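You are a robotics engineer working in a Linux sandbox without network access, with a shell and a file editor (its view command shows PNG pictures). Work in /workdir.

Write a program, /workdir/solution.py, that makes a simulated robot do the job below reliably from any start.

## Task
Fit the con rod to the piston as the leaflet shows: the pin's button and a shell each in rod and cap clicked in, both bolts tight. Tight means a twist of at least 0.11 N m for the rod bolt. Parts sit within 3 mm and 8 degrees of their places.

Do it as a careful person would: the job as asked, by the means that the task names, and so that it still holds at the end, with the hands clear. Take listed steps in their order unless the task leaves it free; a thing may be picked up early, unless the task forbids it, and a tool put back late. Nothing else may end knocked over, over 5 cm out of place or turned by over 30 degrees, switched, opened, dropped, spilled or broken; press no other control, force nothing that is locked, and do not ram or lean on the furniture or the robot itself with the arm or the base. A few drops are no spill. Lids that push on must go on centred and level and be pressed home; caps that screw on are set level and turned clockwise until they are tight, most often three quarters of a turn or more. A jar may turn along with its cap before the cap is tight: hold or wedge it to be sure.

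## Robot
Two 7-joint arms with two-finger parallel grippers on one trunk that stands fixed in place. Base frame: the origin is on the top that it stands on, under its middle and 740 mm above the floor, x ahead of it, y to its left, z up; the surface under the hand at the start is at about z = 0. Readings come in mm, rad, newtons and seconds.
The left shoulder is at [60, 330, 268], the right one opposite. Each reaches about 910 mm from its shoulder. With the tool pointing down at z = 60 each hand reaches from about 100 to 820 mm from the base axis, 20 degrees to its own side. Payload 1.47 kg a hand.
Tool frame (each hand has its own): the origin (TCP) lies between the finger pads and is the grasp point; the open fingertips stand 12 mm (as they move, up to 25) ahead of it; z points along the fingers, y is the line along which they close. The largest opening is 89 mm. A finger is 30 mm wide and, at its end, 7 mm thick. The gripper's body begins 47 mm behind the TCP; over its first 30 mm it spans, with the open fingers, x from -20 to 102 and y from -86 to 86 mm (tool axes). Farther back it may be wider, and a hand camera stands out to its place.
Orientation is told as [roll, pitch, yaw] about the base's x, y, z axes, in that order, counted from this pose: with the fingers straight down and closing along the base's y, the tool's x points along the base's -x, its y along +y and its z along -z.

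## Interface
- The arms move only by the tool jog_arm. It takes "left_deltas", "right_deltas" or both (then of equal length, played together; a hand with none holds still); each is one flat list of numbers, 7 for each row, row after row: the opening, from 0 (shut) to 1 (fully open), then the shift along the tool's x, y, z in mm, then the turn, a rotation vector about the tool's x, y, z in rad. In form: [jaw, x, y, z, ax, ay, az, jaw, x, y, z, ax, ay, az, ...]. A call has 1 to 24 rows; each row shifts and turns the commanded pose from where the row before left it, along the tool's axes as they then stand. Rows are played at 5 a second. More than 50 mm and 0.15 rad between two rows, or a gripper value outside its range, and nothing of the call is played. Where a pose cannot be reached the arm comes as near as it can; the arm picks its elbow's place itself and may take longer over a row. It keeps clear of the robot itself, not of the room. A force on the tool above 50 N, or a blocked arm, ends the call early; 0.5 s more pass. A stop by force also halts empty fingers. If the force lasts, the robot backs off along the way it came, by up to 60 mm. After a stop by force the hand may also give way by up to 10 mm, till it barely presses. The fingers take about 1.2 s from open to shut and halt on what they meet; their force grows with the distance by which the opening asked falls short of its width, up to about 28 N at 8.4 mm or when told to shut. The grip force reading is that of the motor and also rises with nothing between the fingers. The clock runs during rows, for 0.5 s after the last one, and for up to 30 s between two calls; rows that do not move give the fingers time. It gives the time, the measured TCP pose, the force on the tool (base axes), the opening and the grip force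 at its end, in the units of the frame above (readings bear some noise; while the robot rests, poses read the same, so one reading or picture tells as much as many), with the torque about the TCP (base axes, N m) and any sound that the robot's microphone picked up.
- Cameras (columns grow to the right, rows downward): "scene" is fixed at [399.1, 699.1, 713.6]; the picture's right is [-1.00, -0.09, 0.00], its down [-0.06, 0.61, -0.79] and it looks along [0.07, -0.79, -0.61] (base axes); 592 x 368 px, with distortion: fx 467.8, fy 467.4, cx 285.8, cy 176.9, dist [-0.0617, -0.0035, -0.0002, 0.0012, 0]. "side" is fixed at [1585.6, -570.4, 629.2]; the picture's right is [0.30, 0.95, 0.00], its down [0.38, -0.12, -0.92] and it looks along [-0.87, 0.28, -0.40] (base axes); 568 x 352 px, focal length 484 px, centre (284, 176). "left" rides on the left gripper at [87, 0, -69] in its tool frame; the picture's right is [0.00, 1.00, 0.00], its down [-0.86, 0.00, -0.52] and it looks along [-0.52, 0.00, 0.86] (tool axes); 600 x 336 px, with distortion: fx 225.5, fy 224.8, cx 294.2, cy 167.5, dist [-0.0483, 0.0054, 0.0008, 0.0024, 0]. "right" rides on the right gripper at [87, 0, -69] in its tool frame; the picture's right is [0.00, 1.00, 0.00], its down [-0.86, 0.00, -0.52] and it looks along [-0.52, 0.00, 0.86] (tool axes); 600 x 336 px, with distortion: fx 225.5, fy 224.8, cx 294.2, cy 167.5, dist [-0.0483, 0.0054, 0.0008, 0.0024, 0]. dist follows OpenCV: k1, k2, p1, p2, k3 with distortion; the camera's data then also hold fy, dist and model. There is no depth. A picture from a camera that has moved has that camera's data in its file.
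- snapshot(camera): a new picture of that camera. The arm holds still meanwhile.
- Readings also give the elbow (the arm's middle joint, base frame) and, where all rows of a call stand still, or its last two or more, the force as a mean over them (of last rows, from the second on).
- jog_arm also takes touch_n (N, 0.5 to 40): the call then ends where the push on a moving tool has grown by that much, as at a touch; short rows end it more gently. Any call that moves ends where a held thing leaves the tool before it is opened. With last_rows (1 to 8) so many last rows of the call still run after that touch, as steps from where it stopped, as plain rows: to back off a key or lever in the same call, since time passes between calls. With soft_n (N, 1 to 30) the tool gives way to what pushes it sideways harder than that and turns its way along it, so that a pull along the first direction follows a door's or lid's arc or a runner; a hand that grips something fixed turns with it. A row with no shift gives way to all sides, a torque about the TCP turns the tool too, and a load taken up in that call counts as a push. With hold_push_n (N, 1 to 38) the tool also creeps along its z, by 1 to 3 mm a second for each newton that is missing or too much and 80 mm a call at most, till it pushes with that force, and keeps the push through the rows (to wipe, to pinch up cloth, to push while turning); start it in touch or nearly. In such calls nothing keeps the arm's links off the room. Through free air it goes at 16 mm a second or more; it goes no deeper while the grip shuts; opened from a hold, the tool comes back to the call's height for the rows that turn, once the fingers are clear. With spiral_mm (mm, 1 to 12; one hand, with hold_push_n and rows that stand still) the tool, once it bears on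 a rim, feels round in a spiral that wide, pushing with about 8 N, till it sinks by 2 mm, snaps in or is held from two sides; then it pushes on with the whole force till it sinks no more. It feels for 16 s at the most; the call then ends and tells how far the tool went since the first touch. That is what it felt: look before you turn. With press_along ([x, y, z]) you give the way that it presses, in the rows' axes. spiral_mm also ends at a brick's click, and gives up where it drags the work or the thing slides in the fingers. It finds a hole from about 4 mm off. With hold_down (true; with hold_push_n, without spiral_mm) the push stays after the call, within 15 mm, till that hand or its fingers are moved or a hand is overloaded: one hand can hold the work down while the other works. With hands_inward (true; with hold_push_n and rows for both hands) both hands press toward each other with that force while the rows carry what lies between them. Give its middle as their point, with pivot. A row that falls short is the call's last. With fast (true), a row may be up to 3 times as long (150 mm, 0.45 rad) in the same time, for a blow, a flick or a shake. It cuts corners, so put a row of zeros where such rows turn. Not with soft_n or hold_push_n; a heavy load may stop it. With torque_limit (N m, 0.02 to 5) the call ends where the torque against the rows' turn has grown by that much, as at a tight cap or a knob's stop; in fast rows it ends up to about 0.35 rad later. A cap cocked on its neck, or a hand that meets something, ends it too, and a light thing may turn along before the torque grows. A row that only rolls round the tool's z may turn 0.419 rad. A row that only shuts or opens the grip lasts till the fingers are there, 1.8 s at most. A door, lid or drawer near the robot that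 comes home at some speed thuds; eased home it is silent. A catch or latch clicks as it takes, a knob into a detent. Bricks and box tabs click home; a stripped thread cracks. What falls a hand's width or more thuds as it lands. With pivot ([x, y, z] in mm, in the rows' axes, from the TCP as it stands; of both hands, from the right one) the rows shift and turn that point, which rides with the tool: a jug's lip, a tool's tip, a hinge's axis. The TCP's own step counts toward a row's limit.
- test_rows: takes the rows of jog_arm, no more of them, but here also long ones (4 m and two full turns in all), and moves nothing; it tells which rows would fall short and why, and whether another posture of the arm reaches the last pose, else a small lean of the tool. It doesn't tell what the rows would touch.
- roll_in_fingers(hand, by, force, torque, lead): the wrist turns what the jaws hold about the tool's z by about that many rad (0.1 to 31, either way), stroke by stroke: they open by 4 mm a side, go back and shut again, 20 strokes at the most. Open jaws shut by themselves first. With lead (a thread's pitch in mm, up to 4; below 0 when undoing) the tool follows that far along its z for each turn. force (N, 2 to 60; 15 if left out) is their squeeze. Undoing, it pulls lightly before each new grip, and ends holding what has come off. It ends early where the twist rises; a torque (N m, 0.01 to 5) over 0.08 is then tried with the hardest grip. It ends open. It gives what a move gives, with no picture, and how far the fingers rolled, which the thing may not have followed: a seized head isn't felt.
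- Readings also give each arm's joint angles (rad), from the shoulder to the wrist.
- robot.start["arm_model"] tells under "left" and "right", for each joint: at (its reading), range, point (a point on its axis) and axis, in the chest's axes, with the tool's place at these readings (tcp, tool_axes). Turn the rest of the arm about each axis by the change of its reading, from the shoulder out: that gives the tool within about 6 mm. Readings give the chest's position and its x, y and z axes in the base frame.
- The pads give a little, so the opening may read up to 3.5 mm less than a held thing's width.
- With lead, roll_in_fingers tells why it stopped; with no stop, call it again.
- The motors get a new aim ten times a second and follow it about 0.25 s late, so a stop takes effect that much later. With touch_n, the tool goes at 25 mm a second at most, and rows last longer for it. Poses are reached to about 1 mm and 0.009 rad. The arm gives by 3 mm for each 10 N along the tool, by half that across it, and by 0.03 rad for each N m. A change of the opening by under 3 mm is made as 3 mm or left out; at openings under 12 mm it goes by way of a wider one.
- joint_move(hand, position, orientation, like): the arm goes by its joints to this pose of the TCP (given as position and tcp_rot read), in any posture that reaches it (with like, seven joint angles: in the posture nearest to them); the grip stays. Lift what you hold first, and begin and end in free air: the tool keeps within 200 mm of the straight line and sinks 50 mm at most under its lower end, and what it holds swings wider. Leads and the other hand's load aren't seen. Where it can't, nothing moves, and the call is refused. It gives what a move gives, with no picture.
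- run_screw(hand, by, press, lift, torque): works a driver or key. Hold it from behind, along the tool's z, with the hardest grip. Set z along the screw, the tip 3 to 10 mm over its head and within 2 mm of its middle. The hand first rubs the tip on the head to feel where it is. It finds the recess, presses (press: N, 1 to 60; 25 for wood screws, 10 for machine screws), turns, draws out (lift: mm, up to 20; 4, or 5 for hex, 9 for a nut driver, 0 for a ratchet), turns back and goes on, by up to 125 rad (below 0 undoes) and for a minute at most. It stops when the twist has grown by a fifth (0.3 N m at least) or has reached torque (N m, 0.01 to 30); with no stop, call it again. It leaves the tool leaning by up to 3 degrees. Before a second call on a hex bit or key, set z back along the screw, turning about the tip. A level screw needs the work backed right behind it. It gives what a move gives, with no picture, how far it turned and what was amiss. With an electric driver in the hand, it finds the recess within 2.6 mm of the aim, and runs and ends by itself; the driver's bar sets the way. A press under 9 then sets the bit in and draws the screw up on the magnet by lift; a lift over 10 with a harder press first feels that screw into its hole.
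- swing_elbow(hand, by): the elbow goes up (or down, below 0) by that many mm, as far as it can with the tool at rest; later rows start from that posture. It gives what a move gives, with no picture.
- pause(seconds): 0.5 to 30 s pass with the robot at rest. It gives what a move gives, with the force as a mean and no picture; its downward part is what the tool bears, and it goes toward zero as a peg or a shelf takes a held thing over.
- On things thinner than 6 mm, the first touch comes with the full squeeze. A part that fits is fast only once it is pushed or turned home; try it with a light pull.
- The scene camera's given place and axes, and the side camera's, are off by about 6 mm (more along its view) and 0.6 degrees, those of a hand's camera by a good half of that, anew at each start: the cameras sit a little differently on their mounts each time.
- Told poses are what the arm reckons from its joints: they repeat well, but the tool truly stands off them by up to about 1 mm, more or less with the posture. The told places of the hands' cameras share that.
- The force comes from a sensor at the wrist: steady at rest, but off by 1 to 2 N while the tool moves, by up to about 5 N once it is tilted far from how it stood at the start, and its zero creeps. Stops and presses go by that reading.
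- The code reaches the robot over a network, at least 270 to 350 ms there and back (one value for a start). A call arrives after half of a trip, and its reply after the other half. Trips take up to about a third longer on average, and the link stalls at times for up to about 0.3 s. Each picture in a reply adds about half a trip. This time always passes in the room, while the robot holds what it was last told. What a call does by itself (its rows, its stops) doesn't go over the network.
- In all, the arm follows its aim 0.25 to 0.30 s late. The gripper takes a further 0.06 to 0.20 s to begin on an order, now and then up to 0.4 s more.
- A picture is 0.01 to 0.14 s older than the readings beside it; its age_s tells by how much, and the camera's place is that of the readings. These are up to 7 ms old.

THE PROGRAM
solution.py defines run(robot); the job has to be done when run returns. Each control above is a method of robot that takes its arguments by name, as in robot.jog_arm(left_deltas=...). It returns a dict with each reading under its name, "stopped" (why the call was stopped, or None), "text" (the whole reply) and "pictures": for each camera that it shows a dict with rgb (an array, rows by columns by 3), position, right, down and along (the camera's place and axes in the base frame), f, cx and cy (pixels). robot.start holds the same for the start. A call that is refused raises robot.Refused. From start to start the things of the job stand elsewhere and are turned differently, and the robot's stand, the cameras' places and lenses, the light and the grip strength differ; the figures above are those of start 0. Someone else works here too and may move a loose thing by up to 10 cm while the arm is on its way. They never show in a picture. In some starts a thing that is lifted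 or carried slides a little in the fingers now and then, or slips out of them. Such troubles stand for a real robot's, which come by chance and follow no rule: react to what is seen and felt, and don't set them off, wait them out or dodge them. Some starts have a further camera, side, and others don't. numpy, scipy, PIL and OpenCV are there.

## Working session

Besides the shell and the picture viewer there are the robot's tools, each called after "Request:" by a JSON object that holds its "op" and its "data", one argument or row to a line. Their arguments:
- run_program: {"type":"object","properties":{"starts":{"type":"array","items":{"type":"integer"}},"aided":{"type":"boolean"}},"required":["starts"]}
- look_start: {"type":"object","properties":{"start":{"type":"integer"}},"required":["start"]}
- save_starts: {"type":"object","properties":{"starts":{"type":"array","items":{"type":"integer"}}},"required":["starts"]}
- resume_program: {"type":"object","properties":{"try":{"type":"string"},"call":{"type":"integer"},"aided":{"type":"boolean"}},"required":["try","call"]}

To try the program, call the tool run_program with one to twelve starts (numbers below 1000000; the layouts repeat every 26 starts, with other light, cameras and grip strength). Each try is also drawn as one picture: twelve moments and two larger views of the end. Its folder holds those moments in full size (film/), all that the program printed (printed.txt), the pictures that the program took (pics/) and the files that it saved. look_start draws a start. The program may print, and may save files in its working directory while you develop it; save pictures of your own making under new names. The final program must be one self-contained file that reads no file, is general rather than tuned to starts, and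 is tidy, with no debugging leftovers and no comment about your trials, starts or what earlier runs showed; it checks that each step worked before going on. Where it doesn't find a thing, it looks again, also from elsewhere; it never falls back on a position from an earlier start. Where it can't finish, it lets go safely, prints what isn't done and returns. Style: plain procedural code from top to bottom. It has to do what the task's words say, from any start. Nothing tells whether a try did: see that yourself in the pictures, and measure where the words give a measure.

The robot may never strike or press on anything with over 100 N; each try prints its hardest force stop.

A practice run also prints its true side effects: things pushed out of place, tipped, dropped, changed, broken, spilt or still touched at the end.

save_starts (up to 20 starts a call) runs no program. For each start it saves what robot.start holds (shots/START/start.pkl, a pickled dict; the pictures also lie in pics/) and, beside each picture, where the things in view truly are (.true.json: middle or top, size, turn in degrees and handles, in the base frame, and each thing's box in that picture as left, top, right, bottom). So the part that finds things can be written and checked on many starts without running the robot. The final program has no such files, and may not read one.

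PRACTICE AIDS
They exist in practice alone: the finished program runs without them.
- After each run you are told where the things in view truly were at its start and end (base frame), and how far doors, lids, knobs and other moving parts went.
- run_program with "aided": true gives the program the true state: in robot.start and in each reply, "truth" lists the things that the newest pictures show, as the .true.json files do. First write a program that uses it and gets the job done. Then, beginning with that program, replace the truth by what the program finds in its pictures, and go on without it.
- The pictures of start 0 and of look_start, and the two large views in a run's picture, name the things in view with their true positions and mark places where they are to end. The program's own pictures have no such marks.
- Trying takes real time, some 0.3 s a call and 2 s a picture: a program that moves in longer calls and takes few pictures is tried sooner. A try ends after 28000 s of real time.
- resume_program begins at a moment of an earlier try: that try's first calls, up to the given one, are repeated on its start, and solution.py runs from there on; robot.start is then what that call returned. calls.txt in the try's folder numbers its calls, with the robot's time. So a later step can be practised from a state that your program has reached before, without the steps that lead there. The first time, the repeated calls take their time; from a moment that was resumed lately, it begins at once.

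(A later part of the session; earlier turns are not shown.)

Request:
{"op": "run_program", "data": {
  "starts": [402,403,404,405,406,407,408,409,410,411,412,413]
}}

```text
start 402: the program ran to its end; ended at 1332 s after 554 calls; force stops 1, the hardest at 50 N; side effects: none; picture: runs/082_start402/film.png
truly, at the start (base frame, mm): con rod middle [673.0, -265.0, 12.0], turned 42.0 degrees; gudgeon pin middle [382.0, -71.0, 26.0], turned 135.0 degrees; rod cap middle [738.0, -453.0, 17.0], turned 67.0 degrees; ring dowel middle [428.0, -115.0, 8.0], turned 132.0 degrees; ring dowel middle [374.0, 39.0, 8.0], turned -174.0 degrees; pin button middle [167.0, 45.0, 10.0], turned 126.0 degrees; copper bearing shell middle [565.0, -618.0, 13.0], turned 154.0 degrees; bright bearing shell middle [469.0, -442.0, 13.0], turned -161.0 degrees; rod bolt middle [274.0, -243.0, 6.0], turned 140.0 degrees; rod bolt middle [558.0, -72.0, 6.0], turned 64.0 degrees; leaflet middle [333.0, -659.0, 133.0], turned 142.0 degrees; slipper piston middle [453.0, -255.0, 45.0], turned 135.0 degrees
truly, at the end (base frame, mm): con rod middle [452.0, -254.0, 115.0], turned 134.0 degrees; gudgeon pin middle [452.0, -254.0, 53.0], turned 136.0 degrees; rod cap middle [452.0, -254.0, 211.0], turned 134.0 degrees; ring dowel middle [476.0, -279.0, 196.0], turned 147.0 degrees; pin button middle [475.0, -231.0, 54.0], turned -44.0 degrees; copper bearing shell middle [452.0, -254.0, 181.0], turned 134.0 degrees; bright bearing shell middle [452.0, -254.0, 207.0], turned -46.0 degrees; rod bolt middle [428.0, -230.0, 211.0], turned 102.0 degrees; rod bolt middle [476.0, -279.0, 211.0], turned 124.0 degrees; leaflet middle [333.0, -659.0, 133.0], turned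 142.0 degrees
the pin: the pin has left the fingers; trying again
The rod is fitted to the piston.

start 403: the program ran to its end; ended at 1907 s after 1004 calls; force stops 0; side effects: none; picture: runs/082_start403/film.png
truly, at the start (base frame, mm): con rod middle [666.0, -241.0, 12.0], turned 31.0 degrees; gudgeon pin middle [312.0, 0.0, 26.0], turned 135.0 degrees; rod cap middle [377.0, -348.0, 17.0], turned -173.0 degrees; ring dowel middle [234.0, -258.0, 8.0], turned 28.0 degrees; pin button middle [312.0, -99.0, 9.0], turned -96.0 degrees; copper bearing shell middle [784.0, -334.0, 13.0], turned -167.0 degrees; bright bearing shell middle [452.0, -84.0, 13.0], turned -42.0 degrees; rod bolt middle [157.0, -139.0, 6.0], turned 91.0 degrees; rod bolt middle [279.0, 174.0, 6.0], turned 159.0 degrees; leaflet middle [323.0, -609.0, 133.0], turned 114.0 degrees; slipper piston middle [382.0, -184.0, 45.0], turned 135.0 degrees
truly, at the end (base frame, mm): con rod middle [382.0, -185.0, 115.0], turned -45.0 degrees; gudgeon pin middle [381.0, -184.0, 53.0], turned 135.0 degrees; rod cap middle [375.0, -348.0, 17.0], turned -172.0 degrees; ring dowel middle [337.0, -115.0, 18.0], turned 99.0 degrees; ring dowel middle [406.0, -209.0, 196.0], turned -17.0 degrees; pin button middle [404.0, -161.0, 54.0], turned 135.0 degrees; copper bearing shell middle [784.0, -334.0, 13.0], turned -167.0 degrees; bright bearing shell middle [452.0, -84.0, 13.0], turned -42.0 degrees; rod bolt middle [157.0, -139.0, 6.0], turned 91.0 degrees; rod bolt middle [279.0, 174.0, 6.0], turned 159.0 degrees; leaflet middle [323.0, -609.0, 133.0], turned 114.0 degrees
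the rod in the piston: the rod has left the fingers; trying again
the rod in the piston: the rod did not go into its seat; trying again
the pin: the pin lay where no hand could take it; trying again
the pin: the pin is not where it was; trying again
the second dowel: the dowel has left the fingers; trying again
the second dowel: the dowel lay where no hand could take it; trying again
the second dowel: the dowel is not where it was; trying again
Stopped: the dowel is nowhere to be seen. Not done: the second dowel, the shell in the rod, the shell in the cap, the cap on the rod, the first bolt, the second bolt, tightening the first bolt, tightening the second bolt

start 404: the program ran to its end; ended at 1336 s after 561 calls; force stops 0; side effects: none; picture: runs/082_start404/film.png
truly, at the start (base frame, mm): con rod middle [645.0, -352.0, 12.0], turned 54.0 degrees; gudgeon pin middle [382.0, -71.0, 26.0], turned 135.0 degrees; rod cap middle [752.0, -419.0, 17.0], turned -147.0 degrees; ring dowel middle [519.0, -47.0, 8.0], turned 47.0 degrees; ring dowel middle [141.0, -181.0, 8.0], turned -85.0 degrees; pin button middle [284.0, 8.0, 10.0], turned 40.0 degrees; copper bearing shell middle [676.0, -623.0, 13.0], turned 91.0 degrees; bright bearing shell middle [626.0, -190.0, 13.0], turned -17.0 degrees; rod bolt middle [331.0, 59.0, 6.0], turned 83.0 degrees; rod bolt middle [291.0, -329.0, 6.0], turned 159.0 degrees; leaflet middle [344.0, -608.0, 133.0], turned 140.0 degrees; slipper piston middle [453.0, -255.0, 45.0], turned 135.0 degrees
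truly, at the end (base frame, mm): con rod middle [453.0, -254.0, 115.0], turned 135.0 degrees; gudgeon pin middle [452.0, -254.0, 53.0], turned 135.0 degrees; rod cap middle [453.0, -254.0, 211.0], turned -45.0 degrees; ring dowel middle [429.0, -230.0, 196.0], turned 29.0 degrees; ring dowel middle [477.0, -278.0, 196.0], turned -43.0 degrees; pin button middle [475.0, -232.0, 54.0], turned 135.0 degrees; copper bearing shell middle [453.0, -254.0, 181.0], turned 135.0 degrees; bright bearing shell middle [453.0, -254.0, 207.0], turned -45.0 degrees; rod bolt middle [477.0, -278.0, 211.0], turned 122.0 degrees; rod bolt middle [429.0, -230.0, 211.0], turned 103.0 degrees; leaflet middle [344.0, -608.0, 133.0], turned 140.0 degrees
The rod is fitted to the piston.

start 405: the program ran to its end; ended at 1563 s after 655 calls; force stops 0; side effects: none; picture: runs/082_start405/film.png
truly, at the start (base frame, mm): con rod middle [70.0, 151.0, 12.0], turned 151.0 degrees; gudgeon pin middle [80.0, -179.0, 26.0], turned -90.0 degrees; rod cap middle [265.0, -110.0, 17.0], turned 63.0 degrees; ring dowel middle [115.0, -128.0, 8.0], turned -86.0 degrees; ring dowel middle [160.0, -161.0, 8.0], turned 74.0 degrees; pin button middle [153.0, -272.0, 10.0], turned -86.0 degrees; copper bearing shell middle [274.0, 68.0, 13.0], turned -160.0 degrees; bright bearing shell middle [285.0, 372.0, 13.0], turned 178.0 degrees; rod bolt middle [304.0, -24.0, 6.0], turned 95.0 degrees; rod bolt middle [42.0, -113.0, 6.0], turned 147.0 degrees; leaflet middle [456.0, 341.0, 133.0], turned -85.0 degrees; parts carton middle [580.0, -440.0, 35.0], turned -93.0 degrees; slipper piston middle [160.0, 0.0, 45.0], turned -90.0 degrees
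truly, at the end (base frame, mm): con rod middle [160.0, 0.0, 115.0], turned -90.0 degrees; gudgeon pin middle [160.0, 0.0, 53.0], turned 89.0 degrees; rod cap middle [160.0, 0.0, 211.0], turned 90.0 degrees; ring dowel middle [160.0, 34.0, 196.0], turned -56.0 degrees; ring dowel middle [160.0, -34.0, 196.0], turned 75.0 degrees; pin button middle [128.0, 0.0, 54.0], turned -91.0 degrees; copper bearing shell middle [160.0, 0.0, 181.0], turned -90.0 degrees; bright bearing shell middle [160.0, 0.0, 207.0], turned 90.0 degrees; rod bolt middle [160.0, 34.0, 211.0], turned -35.0 degrees; rod bolt middle [160.0, -34.0, 211.0], turned -59.0 degrees
the first dowel: the fingers did not get hold of the dowel; trying again
The rod is fitted to the piston.

start 406: the program ran to its end; ended at 1411 s after 573 calls; force stops 0; side effects: none; picture: runs/082_start406/film.png
truly, at the start (base frame, mm): con rod middle [650.0, -245.0, 12.0], turned 11.0 degrees; gudgeon pin middle [312.0, 0.0, 26.0], turned 135.0 degrees; rod cap middle [462.0, -333.0, 17.0], turned -38.0 degrees; ring dowel middle [514.0, -21.0, 8.0], turned 128.0 degrees; ring dowel middle [375.0, 72.0, 8.0], turned 172.0 degrees; pin button middle [340.0, -53.0, 10.0], turned -163.0 degrees; copper bearing shell middle [678.0, -428.0, 13.0], turned -19.0 degrees; bright bearing shell middle [506.0, -196.0, 13.0], turned 37.0 degrees; rod bolt middle [124.0, -233.0, 7.0], turned 18.0 degrees; rod bolt middle [300.0, -268.0, 6.0], turned -153.0 degrees; leaflet middle [288.0, -600.0, 133.0], turned 151.0 degrees; slipper piston middle [382.0, -184.0, 45.0], turned 135.0 degrees
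truly, at the end (base frame, mm): con rod middle [381.0, -184.0, 115.0], turned -46.0 degrees; gudgeon pin middle [381.0, -184.0, 54.0], turned 135.0 degrees; rod cap middle [381.0, -184.0, 211.0], turned 134.0 degrees; ring dowel middle [405.0, -208.0, 196.0], turned 105.0 degrees; pin button middle [405.0, -161.0, 54.0], turned -45.0 degrees; copper bearing shell middle [381.0, -184.0, 181.0], turned -45.0 degrees; bright bearing shell middle [381.0, -184.0, 207.0], turned 135.0 degrees; rod bolt middle [358.0, -159.0, 211.0], turned 50.0 degrees; rod bolt middle [405.0, -208.0, 211.0], turned -140.0 degrees; leaflet middle [288.0, -600.0, 133.0], turned 151.0 degrees
the second bolt: the bolt lay where no hand could take it; trying again
The rod is fitted to the piston.

start 407: the program ran to its end; ended at 1491 s after 629 calls; force stops 0; side effects: none; picture: runs/082_start407/film.png
truly, at the start (base frame, mm): con rod middle [694.0, -422.0, 12.0], turned 48.0 degrees; gudgeon pin middle [382.0, -71.0, 26.0], turned 135.0 degrees; rod cap middle [540.0, -387.0, 17.0], turned -170.0 degrees; ring dowel middle [202.0, -180.0, 8.0], turned 149.0 degrees; ring dowel middle [210.0, 110.0, 8.0], turned 34.0 degrees; pin button middle [285.0, 93.0, 10.0], turned -36.0 degrees; copper bearing shell middle [660.0, -578.0, 13.0], turned -56.0 degrees; bright bearing shell middle [487.0, -496.0, 13.0], turned -131.0 degrees; rod bolt middle [483.0, -86.0, 6.0], turned 139.0 degrees; rod bolt middle [128.0, -61.0, 6.0], turned -111.0 degrees; leaflet middle [392.0, -663.0, 133.0], turned 133.0 degrees; slipper piston middle [453.0, -255.0, 45.0], turned 135.0 degrees
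truly, at the end (base frame, mm): con rod middle [452.0, -254.0, 115.0], turned 134.0 degrees; gudgeon pin middle [453.0, -254.0, 53.0], turned 135.0 degrees; rod cap middle [452.0, -254.0, 211.0], turned 134.0 degrees; ring dowel middle [429.0, -230.0, 196.0], turned -40.0 degrees; pin button middle [476.0, -232.0, 54.0], turned 135.0 degrees; copper bearing shell middle [452.0, -254.0, 181.0], turned -45.0 degrees; bright bearing shell middle [452.0, -254.0, 207.0], turned 134.0 degrees; rod bolt middle [429.0, -230.0, 211.0], turned 44.0 degrees; rod bolt middle [476.0, -279.0, 211.0], turned 102.0 degrees; leaflet middle [392.0, -663.0, 133.0], turned 133.0 degrees
the first dowel: the fingers did not get hold of the dowel; trying again
The rod is fitted to the piston.

start 408: the program ran to its end; ended at 1580 s after 679 calls; force stops 1, the hardest at 50 N; side effects: none; picture: runs/082_start408/film.png
truly, at the start (base frame, mm): con rod middle [689.0, -272.0, 12.0], turned 56.0 degrees; gudgeon pin middle [382.0, -71.0, 26.0], turned 135.0 degrees; rod cap middle [647.0, -442.0, 17.0], turned 152.0 degrees; ring dowel middle [331.0, -338.0, 8.0], turned 112.0 degrees; ring dowel middle [331.0, -131.0, 8.0], turned -166.0 degrees; pin button middle [555.0, -332.0, 10.0], turned -107.0 degrees; copper bearing shell middle [674.0, -540.0, 17.0], turned 55.0 degrees; bright bearing shell middle [706.0, -599.0, 12.0], turned -174.0 degrees; rod bolt middle [360.0, -196.0, 6.0], turned 172.0 degrees; rod bolt middle [243.0, 30.0, 6.0], turned 49.0 degrees; leaflet middle [439.0, -657.0, 133.0], turned 139.0 degrees; slipper piston middle [453.0, -255.0, 45.0], turned 135.0 degrees
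truly, at the end (base frame, mm): con rod middle [452.0, -255.0, 115.0], turned 134.0 degrees; gudgeon pin middle [453.0, -254.0, 53.0], turned 135.0 degrees; rod cap middle [452.0, -255.0, 211.0], turned -46.0 degrees; ring dowel middle [476.0, -279.0, 196.0], turned -81.0 degrees; ring dowel middle [429.0, -230.0, 196.0], turned -156.0 degrees; pin button middle [476.0, -231.0, 54.0], turned 135.0 degrees; copper bearing shell middle [452.0, -255.0, 181.0], turned 135.0 degrees; bright bearing shell middle [452.0, -255.0, 207.0], turned -46.0 degrees; rod bolt middle [429.0, -230.0, 211.0], turned -45.0 degrees; rod bolt middle [476.0, -279.0, 211.0], turned 99.0 degrees; leaflet middle [439.0, -657.0, 133.0], turned 139.0 degrees
the second bolt: the bolt lay where no hand could take it; trying again
the second bolt: the bolt lay where no hand could take it; trying again
The rod is fitted to the piston.

start 409: the program ran to its end; ended at 1347 s after 581 calls; force stops 0; side effects: none; picture: runs/082_start409/film.png
truly, at the start (base frame, mm): con rod middle [186.0, 184.0, 12.0], turned -159.0 degrees; gudgeon pin middle [130.0, -229.0, 26.0], turned -90.0 degrees; rod cap middle [352.0, -3.0, 17.0], turned -11.0 degrees; ring dowel middle [150.0, -401.0, 8.0], turned -124.0 degrees; ring dowel middle [296.0, -218.0, 8.0], turned -23.0 degrees; pin button middle [380.0, 67.0, 10.0], turned -57.0 degrees; copper bearing shell middle [103.0, 10.0, 13.0], turned -160.0 degrees; bright bearing shell middle [303.0, 126.0, 13.0], turned -102.0 degrees; rod bolt middle [427.0, -175.0, 6.0], turned -18.0 degrees; rod bolt middle [332.0, -289.0, 6.0], turned 89.0 degrees; slipper piston middle [210.0, -50.0, 45.0], turned -90.0 degrees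; leaflet middle [531.0, 211.0, 133.0], turned -85.0 degrees; parts carton middle [630.0, -490.0, 35.0], turned -93.0 degrees
truly, at the end (base frame, mm): con rod middle [210.0, -50.0, 115.0], turned -90.0 degrees; gudgeon pin middle [210.0, -50.0, 54.0], turned 91.0 degrees; rod cap middle [210.0, -50.0, 211.0], turned 90.0 degrees; ring dowel middle [209.0, -16.0, 196.0], turned 122.0 degrees; ring dowel middle [210.0, -84.0, 196.0], turned -20.0 degrees; pin button middle [178.0, -51.0, 54.0], turned 91.0 degrees; copper bearing shell middle [210.0, -50.0, 181.0], turned -90.0 degrees; bright bearing shell middle [210.0, -50.0, 207.0], turned 90.0 degrees; rod bolt middle [210.0, -84.0, 211.0], turned -59.0 degrees; rod bolt middle [209.0, -16.0, 211.0], turned -93.0 degrees
The rod is fitted to the piston.

start 410: the program ran to its end; ended at 1329 s after 579 calls; force stops 1, the hardest at 50 N; side effects: none; picture: runs/082_start410/film.png
truly, at the start (base frame, mm): con rod middle [712.0, -301.0, 12.0], turned 75.0 degrees; gudgeon pin middle [382.0, -71.0, 26.0], turned 135.0 degrees; rod cap middle [608.0, -207.0, 17.0], turned -170.0 degrees; ring dowel middle [463.0, -120.0, 8.0], turned -96.0 degrees; ring dowel middle [546.0, -135.0, 8.0], turned -47.0 degrees; pin button middle [539.0, -384.0, 10.0], turned -171.0 degrees; copper bearing shell middle [758.0, -501.0, 13.0], turned 174.0 degrees; bright bearing shell middle [524.0, -499.0, 13.0], turned -27.0 degrees; rod bolt middle [162.0, 39.0, 6.0], turned 123.0 degrees; rod bolt middle [308.0, -282.0, 6.0], turned 150.0 degrees; slipper piston middle [453.0, -255.0, 45.0], turned 135.0 degrees; leaflet middle [457.0, -681.0, 133.0], turned 124.0 degrees
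truly, at the end (base frame, mm): con rod middle [452.0, -254.0, 115.0], turned 134.0 degrees; gudgeon pin middle [453.0, -254.0, 53.0], turned 135.0 degrees; rod cap middle [452.0, -254.0, 211.0], turned -46.0 degrees; ring dowel middle [476.0, -279.0, 196.0], turned -83.0 degrees; ring dowel middle [429.0, -230.0, 196.0], turned -27.0 degrees; pin button middle [476.0, -231.0, 54.0], turned -45.0 degrees; copper bearing shell middle [452.0, -254.0, 181.0], turned 134.0 degrees; bright bearing shell middle [452.0, -254.0, 207.0], turned 134.0 degrees; rod bolt middle [429.0, -230.0, 211.0], turned 125.0 degrees; rod bolt middle [476.0, -279.0, 211.0], turned -146.0 degrees
the pin's button: the button is not where it was; trying again
the pin's button: the button lies otherwise than it seemed; trying again
The rod is fitted to the piston.

start 411: the program ran to its end; ended at 1461 s after 644 calls; force stops 0; side effects: none; picture: runs/082_start411/film.png
truly, at the start (base frame, mm): con rod middle [40.0, 494.0, 12.0], turned -157.0 degrees; gudgeon pin middle [130.0, 71.0, 26.0], turned -90.0 degrees; rod cap middle [324.0, 370.0, 17.0], turned 56.0 degrees; ring dowel middle [75.0, -47.0, 8.0], turned -147.0 degrees; ring dowel middle [342.0, 216.0, 8.0], turned 91.0 degrees; pin button middle [468.0, 114.0, 10.0], turned 16.0 degrees; copper bearing shell middle [242.0, 458.0, 13.0], turned 12.0 degrees; bright bearing shell middle [115.0, 764.0, 13.0], turned -116.0 degrees; rod bolt middle [16.0, 234.0, 6.0], turned -160.0 degrees; rod bolt middle [267.0, 122.0, 6.0], turned 131.0 degrees; parts carton middle [630.0, -190.0, 35.0], turned -93.0 degrees
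truly, at the end (base frame, mm): con rod middle [210.0, 250.0, 115.0], turned -91.0 degrees; gudgeon pin middle [210.0, 250.0, 53.0], turned 90.0 degrees; rod cap middle [210.0, 250.0, 211.0], turned 89.0 degrees; ring dowel middle [209.0, 217.0, 196.0], turned -173.0 degrees; ring dowel middle [210.0, 284.0, 196.0], turned 123.0 degrees; pin button middle [178.0, 250.0, 54.0], turned 90.0 degrees; copper bearing shell middle [210.0, 250.0, 181.0], turned -91.0 degrees; bright bearing shell middle [210.0, 250.0, 207.0], turned 90.0 degrees; rod bolt middle [209.0, 216.0, 211.0], turned -67.0 degrees; rod bolt middle [210.0, 284.0, 211.0], turned -101.0 degrees
the shell in the cap: the bright shell is out of this posture's reach; trying again
the shell in the cap: the bright shell is out of this posture's reach; trying again
The rod is fitted to the piston.

start 412: the program ran to its end; ended at 1498 s after 646 calls; force stops 0; side effects: none; picture: runs/082_start412/film.png
truly, at the start (base frame, mm): con rod middle [569.0, -136.0, 12.0], turned 52.0 degrees; gudgeon pin middle [241.0, 70.0, 26.0], turned 135.0 degrees; rod cap middle [461.0, -277.0, 17.0], turned 2.0 degrees; ring dowel middle [281.0, 56.0, 8.0], turned 54.0 degrees; ring dowel middle [320.0, 165.0, 8.0], turned 159.0 degrees; pin button middle [-42.0, 75.0, 10.0], turned -115.0 degrees; copper bearing shell middle [704.0, -242.0, 13.0], turned 67.0 degrees; bright bearing shell middle [431.0, -186.0, 13.0], turned 34.0 degrees; rod bolt middle [442.0, 72.0, 6.0], turned 71.0 degrees; rod bolt middle [102.0, 120.0, 6.0], turned 133.0 degrees; leaflet middle [349.0, -561.0, 133.0], turned 129.0 degrees; slipper piston middle [311.0, -113.0, 45.0], turned 135.0 degrees
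truly, at the end (base frame, mm): con rod middle [311.0, -113.0, 115.0], turned -46.0 degrees; gudgeon pin middle [311.0, -113.0, 53.0], turned 135.0 degrees; rod cap middle [311.0, -113.0, 211.0], turned -46.0 degrees; ring dowel middle [334.0, -137.0, 196.0], turned 110.0 degrees; pin button middle [334.0, -91.0, 54.0], turned 135.0 degrees; copper bearing shell middle [311.0, -113.0, 181.0], turned 134.0 degrees; bright bearing shell middle [311.0, -113.0, 207.0], turned -46.0 degrees; rod bolt middle [334.0, -137.0, 211.0], turned -46.0 degrees; rod bolt middle [287.0, -88.0, 211.0], turned 105.0 degrees; parts carton middle [-297.0, -99.0, 35.0], turned 132.0 degrees
the pin's button: the button lay where no hand could take it; trying again
the pin's button: the button lies otherwise than it seemed; trying again
The rod is fitted to the piston.

start 413: the program ran to its end; ended at 1585 s after 727 calls; force stops 0; side effects: none; picture: runs/082_start413/film.png
truly, at the start (base frame, mm): con rod middle [230.0, 545.0, 12.0], turned -178.0 degrees; gudgeon pin middle [130.0, 171.0, 26.0], turned -90.0 degrees; rod cap middle [106.0, 686.0, 17.0], turned -172.0 degrees; pin button middle [91.0, 458.0, 10.0], turned 49.0 degrees; copper bearing shell middle [318.0, 634.0, 13.0], turned 171.0 degrees; bright bearing shell middle [316.0, 222.0, 13.0], turned 23.0 degrees; rod bolt middle [235.0, 49.0, 8.0], turned 130.0 degrees; rod bolt middle [169.0, 214.0, 6.0], turned 127.0 degrees; parts carton middle [630.0, -90.0, 35.0], turned -93.0 degrees
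truly, at the end (base frame, mm): con rod middle [210.0, 350.0, 115.0], turned -91.0 degrees; gudgeon pin middle [210.0, 350.0, 54.0], turned -90.0 degrees; rod cap middle [210.0, 350.0, 211.0], turned -91.0 degrees; copper bearing shell middle [210.0, 350.0, 181.0], turned -90.0 degrees; bright bearing shell middle [210.0, 350.0, 207.0], turned -91.0 degrees; rod bolt middle [209.0, 316.0, 211.0], turned -76.0 degrees; rod bolt middle [210.0, 384.0, 211.0], turned -70.0 degrees
the shell in the rod: the copper shell is not where it was; trying again
The rod is fitted to the piston.
```

View /workdir/runs/082_start413/film.png

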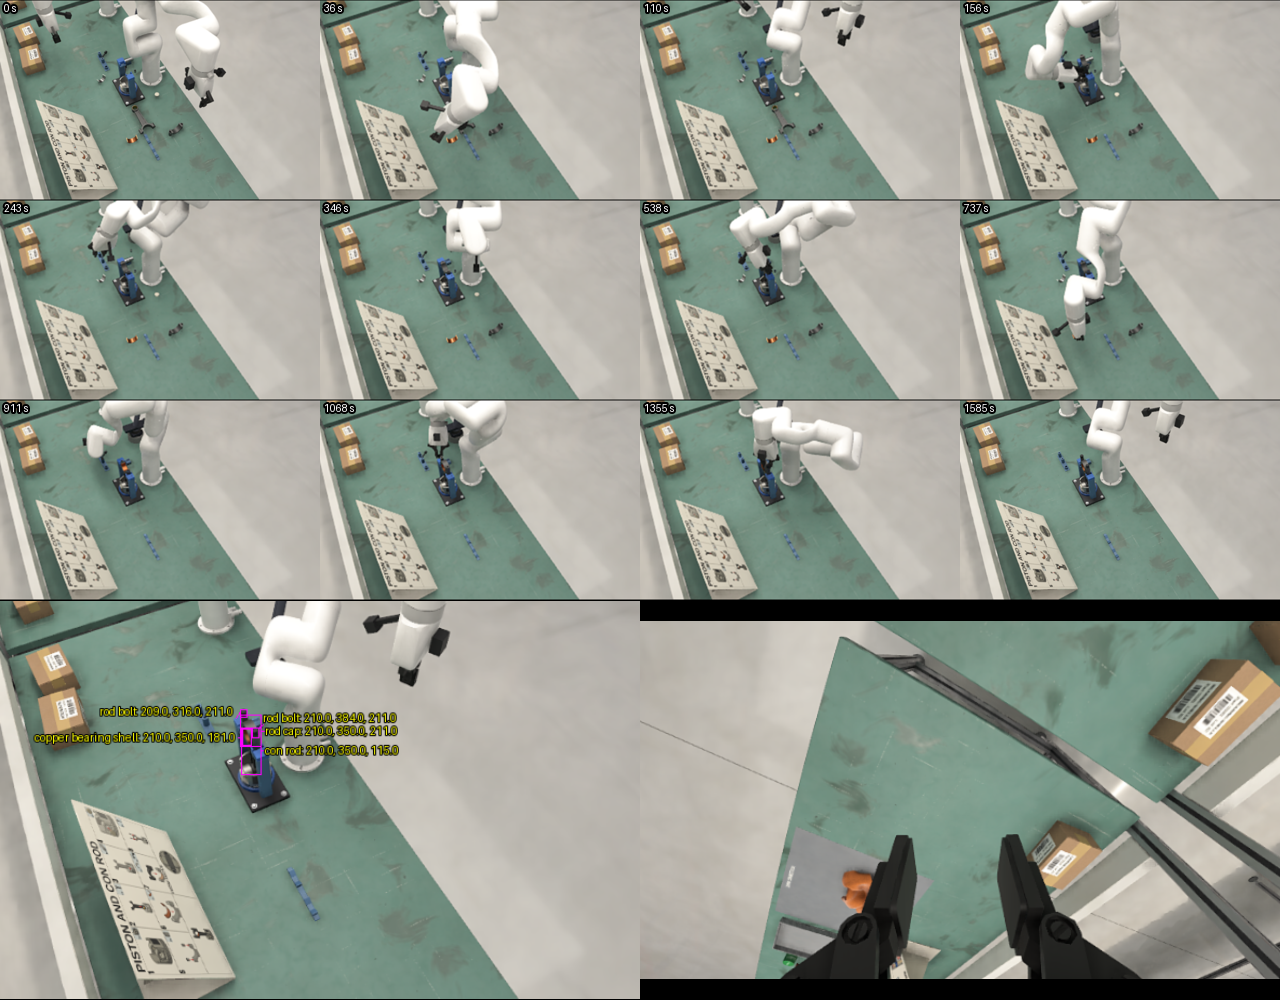

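View /workdir/runs/082_start403/film.png

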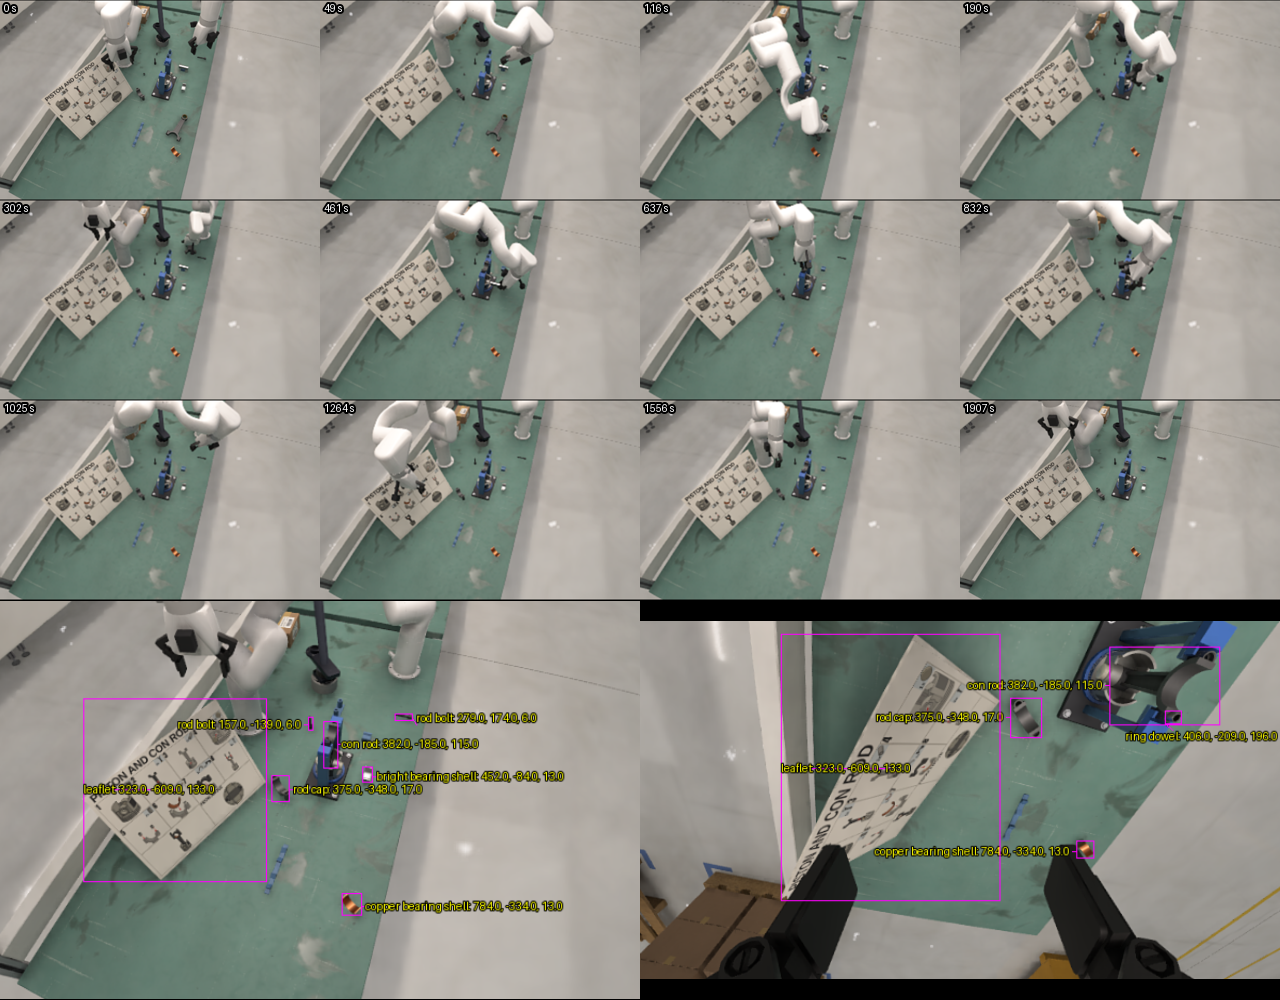

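```bash
cd /workdir; ls runs/082_start403; ls runs/082_start403/pics | wc -l; head -5 runs/082_start403/calls.txt | cut -c1-300; cat tools/cams.py
```

```text
calls.txt
film
film.png
pics
printed.txt
solution.py
312
1 1.2 s jog_arm
2 3.2 s jog_arm
3 3.6 s snapshot
4 5.7 s jog_arm
5 6.0 s snapshot
import json,glob,numpy as np,sys
run,lo,hi=sys.argv[1],int(sys.argv[2]),int(sys.argv[3]); fx,fy,yaw=map(float,sys.argv[4:7])
c,s=np.cos(np.radians(yaw)),np.sin(np.radians(yaw))
for f in sorted(glob.glob(f'runs/{run}/pics/*.json'),key=lambda f:int(f.split('/')[-1].split('_')[0])):
    n=int(f.split('/')[-1].split('_')[0])
    if not lo<=n<=hi: continue
    j=json.load(open(f)); r,d,a=(np.array(j[k]) for k in('right','down','along'))
    x=-.86*d-.52*a; z=-.52*d+.86*a; p=np.array(j['position'])-87*x+69*z; q=p-[fx,fy,0]
    print(f.split('/')[-1][:-5],p.round().astype(int),'uv',round(c*q[0]+s*q[1]),round(-s*q[0]+c*q[1]),'z',z.round(1))
```

```bash
cd /workdir && cat tools/falls.py; python3 tools/cams.py 082_start403 95 150 382 -184 135; cat src/45_shapes.py
```

```text
import glob,re,pickle,numpy as np,sys
np.set_printoptions(precision=0,suppress=True)
rows=[]
for f in sorted(glob.glob('runs/0[3-9][0-9]_*/log.txt')):
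    L=open(f).read().split('\n')
    if not any(l.startswith('===== 0 ') for l in L) and 'all' not in sys.argv: continue
    try: F=pickle.load(open(f.replace('log.txt','end.pkl'),'rb'))['S']['F']
    except Exception: continue
    Fi=np.linalg.inv(F); toF=lambda p:Fi[:3,:3]@p+Fi[:3,3]
    for i,l in enumerate(L):
        m=re.search(r'!!!.*the ((?:\w+ shell|lined cap|\w+)) has left the fingers',l)
        if not m: continue
        k=m.group(1); mv=[x for x in L[:i] if re.match(r'\d+ (joint|jog_a)',x)]
        if 'TEST DROP' in mv[-1]: continue
        hand=mv[-1].split()[2]; mv=[x for x in mv if x.split()[2]==hand]
        pos=lambda x:np.array(re.search(r'\[([-\d. ]+)\] f',x).group(1).split(),float)
        a,b=toF(pos(mv[-2])),toF(pos(mv[-1]))
        nxt=next((x for x in L[i:] if x.startswith('  # identify '+k) or x.startswith('=====')),'')
        mm=re.search(r'\[([-\d. ]+)\]',nxt) if 'identify' in nxt else None
        c=toF(np.array(mm.group(1).split(),float)) if mm else None
        rows.append((k,f[5:17],mv[-1].split()[1],a,b,c))
for k,r,t,a,b,c in sorted(rows,key=lambda r:(r[0],r[4][2])):
    print(f'{k:12s}',r[:3]+r[9:],t[:3],'at',b.round().astype(int).tolist(),'step',(b-a).round().astype(int).tolist(),'-> lost' if c is None else ('went %s %d'%((c-b)[:2].round().astype(int).tolist(),np.linalg.norm((c-b)[:2]))))
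print(len(rows))
101_right [ 465 -314  139] uv -151 33 z [ 0.3  0.6 -0.7]
104_right [ 468 -314   80] uv -152 31 z [ 0.3  0.6 -0.7]
110_right [ 468 -314   98] uv -153 31 z [ 0.3  0.6 -0.7]
120_right [ 458 -107  167] uv 1 -108 z [-0.5 -0.5 -0.7]
128_right [ 458 -108  168] uv 0 -108 z [-0.5 -0.5 -0.7]
137_right [ 458 -109  167] uv 0 -106 z [-0.5 -0.5 -0.7]


# ----------------------------------------------------------------------------------------------
# The things of the job. Rod, cap and shells have their origin in the middle of the big end, with
# x through the bolts and z as they stand when fitted; round parts have z along their axis.
# The fixture's x runs through its posts and its y along the piston's bore, the way the pin goes in.
# ----------------------------------------------------------------------------------------------
BORE_HEIGHT, SPLIT_HEIGHT, BOLT_SPAN, CAP_HEIGHT = 54.0, 194.0, 34.0, 34.0
SIDES = (-1, 1)
HALF_TURN, UPSIDE_DOWN = turn(EZ, np.pi), turn(EX, np.pi)
ON_SIDE = turn(EX, np.pi / 2)


def half_ring(outer, inner, half_width, side):
    return prism(ALONG_Y, -half_width, half_width, np.r_[arc(outer, 0, 180 * side, step=10), arc(inner, 180 * side, 0, step=10)])


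def finger_prisms(gap):
    y, z = gap / 2, tip(gap)
    return [part for s in SIDES for part in (cuboid((-14.6, 14.6), (s * y, s * (y + 2)), (z - 38.1, z - 0.8)),
                                             cuboid((-16.1, 16.1), (s * (y + 2), s * (y + 6.9)), (z - 38.3, z)),
                                             cuboid((-7.9, 7.9), (s * (y + 6.9), s * (y + 14)), (z - 58, z - 11.2)))]


def knuckle_prisms(gap):
    y, z = gap / 2 + 11, tip(gap) - 48
    return [prism(ALONG_X, -16, 16, [(s * (y - 12), z + 4), (s * (y - 5), z + 10), (s * (y + 7), z + 10), (s * (y + 50), z - 25),
                                     (s * 50, -75), (0, -75), (0, -45)]) for s in SIDES]


def fixture_prisms():
    found = [cuboid((-95.2, 95.2), (-56.3, 56.3), (0, 9.7)), tube(9.7, 21.6, 50, 42.5)]
    for s in SIDES:
        found += [tube(9.7, 11.8, 7.9, 0, (s * 82, t * 43)) for t in SIDES]
        found += [cuboid((s * 56.8, s * 70.7), (-15.8, 15.8), (9.7, 170.6)), cuboid((s * 29.6, s * 56.8), (-15.8, 15.8), (163.1, 170.6)),
                  cuboid((s * 46.9, s * 72), (-16, 16), (170.6, 184.6))]
        found += [cuboid((s * 34, s * 42.8), (t * 12.6, t * 16), (170.6, 184.6)) for t in SIDES]
    return found


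def piston_prisms():
    bosses = [prism(ALONG_Y, s * 13, s * 33.3, circle(18, (0, BORE_HEIGHT)), circle(12.6, (0, BORE_HEIGHT))) for s in SIDES]
    skirts = [prism(np.eye(4), 34, 78, np.r_[arc(42, a - 50, a + 50, step=10), arc(38, a + 50, a - 50, step=10)]) for a in (0, 180)]
    return [tube(12, 34, 42), *bosses, *skirts, prism(ALONG_Y, -41, -33.3, circle(12, (0, BORE_HEIGHT)))]


def rod_prisms():
    found = [half_ring(32.5, 25.4, 12, -1), prism(ALONG_Y, -11, 11, circle(17.5, (0, -140)), circle(12.6, (0, -140))),
             prism(ALONG_Y, -3, 3, [(-11.2, -30), (11.2, -30), (6.1, -125), (-6.1, -125)])]
    for s in SIDES:
        found += [tube(-22, -6, 8.3, 4, (s * BOLT_SPAN, 0)), tube(-6, 0, 8.3, 6.6, (s * BOLT_SPAN, 0)),
                  prism(ALONG_Y, -7, 7, [(s * 15.5, -28), (s * 11.2, -28), (s * 6.1, -128), (s * 10.4, -128)])]
    return found


def cap_prisms():
    return [half_ring(32.5, 25.4, 12, 1)] + [tube(low, high, 8.3, bore, (s * BOLT_SPAN, 0))
                                             for s in SIDES for low, high, bore in ((0, 10, 6.7), (10, CAP_HEIGHT, 4.3))]


def leaflet_prisms():
    board = prism(ALONG_X, -210, 210, [(-96, 0), (-94, 0), (58, 264), (56, 265)])
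    return [board, cuboid((-210, 210), (-96, 96), (0, 2)), prism(ALONG_X, -110, 110, [(-94, 0), (96, 0), (58, 264)])]


SHELL = [half_ring(25.1, 22.5, 11, -1)]
PRISMS = {"fixture": fixture_prisms(), "piston": piston_prisms(), "rod": rod_prisms(), "cap": cap_prisms(),
          "lined cap": cap_prisms() + placed(UPSIDE_DOWN, SHELL), "copper shell": SHELL, "bright shell": SHELL,
          "pin": [tube(-31.3, 31.3, 11.9, 6.3)], "button": [tube(0, 12, 5.5), tube(12, 20, 11.9)], "dowel": [tube(-8, 8, 6, 4)],
          "bolt": [tube(-47.7, 0, 3.8), tube(0, 2, 8.2), tube(2, 13.8, 7.6)], "leaflet": leaflet_prisms()}
SHAPES = {kind: shape(prisms, {"fixture": 2.0, "leaflet": 6.0}.get(kind, 0.8)) for kind, prisms in PRISMS.items()}

# How each part can lie on the bench: its pose, the turn about the vertical after which it looks the same (0 if round),
# and how much less likely that is than the way it is laid out; above 1, it leans on something.
SHELL_RESTS = [(shift(z=25.1), 180, 0), (shift(z=11) @ ON_SIDE, 360, 1), (UPSIDE_DOWN, 180, 1)]
CAP_RESTS = [(shift(z=CAP_HEIGHT) @ UPSIDE_DOWN, 180, 0), (shift(z=12) @ ON_SIDE, 360, 1), (np.eye(4), 180, 1)]
RESTS = {"rod": [(shift(z=12) @ ON_SIDE @ shift(z=79), 360, 0)],
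         "pin": [(shift(z=26) @ ON_SIDE, 180, 0), (shift(z=12) @ ON_SIDE, 180, 0), (shift(z=31.5), 0, 1),
                 *[(shift(z=31.3 * np.cos(tilt) + 11.9 * np.sin(tilt)) @ turn(EX, tilt), 360, 1.2) for tilt in rad([80, 70, 55])]],
         "button": [(np.eye(4), 0, 0), (shift(z=20) @ UPSIDE_DOWN, 0, 0.3), (shift(z=9.5) @ turn(EX, rad(57)) @ shift(z=-10), 360, 0.3),
                    (shift(z=12) @ ON_SIDE @ shift(z=-12), 360, 1)],
         "dowel": [(shift(z=8), 0, 0), (shift(z=6) @ ON_SIDE, 180, 1)],
         "copper shell": SHELL_RESTS, "bright shell": SHELL_RESTS, "cap": CAP_RESTS, "lined cap": CAP_RESTS,
         "bolt": [(shift(z=6.4) @ turn(EX, rad(85)) @ shift(z=17), 360, 0)]}
MIDDLE = {kind: (SHAPES[kind]["edges"][:, 0].min(axis=0) + SHAPES[kind]["edges"][:, 0].max(axis=0)) / 2 for kind in RESTS}
# How red each part looks and how bright beside the mat, as logarithms.
TINTS = {"rod": (0, -0.3), "cap": (0, -0.4), "lined cap": (0, -0.25), "pin": (0, 0.15), "button": (0, 0.4), "dowel": (-0.12, -0.45),
         "copper shell": (0.38, -0.3), "bright shell": (0, 0.05), "bolt": (-0.1, -0.8)}
```

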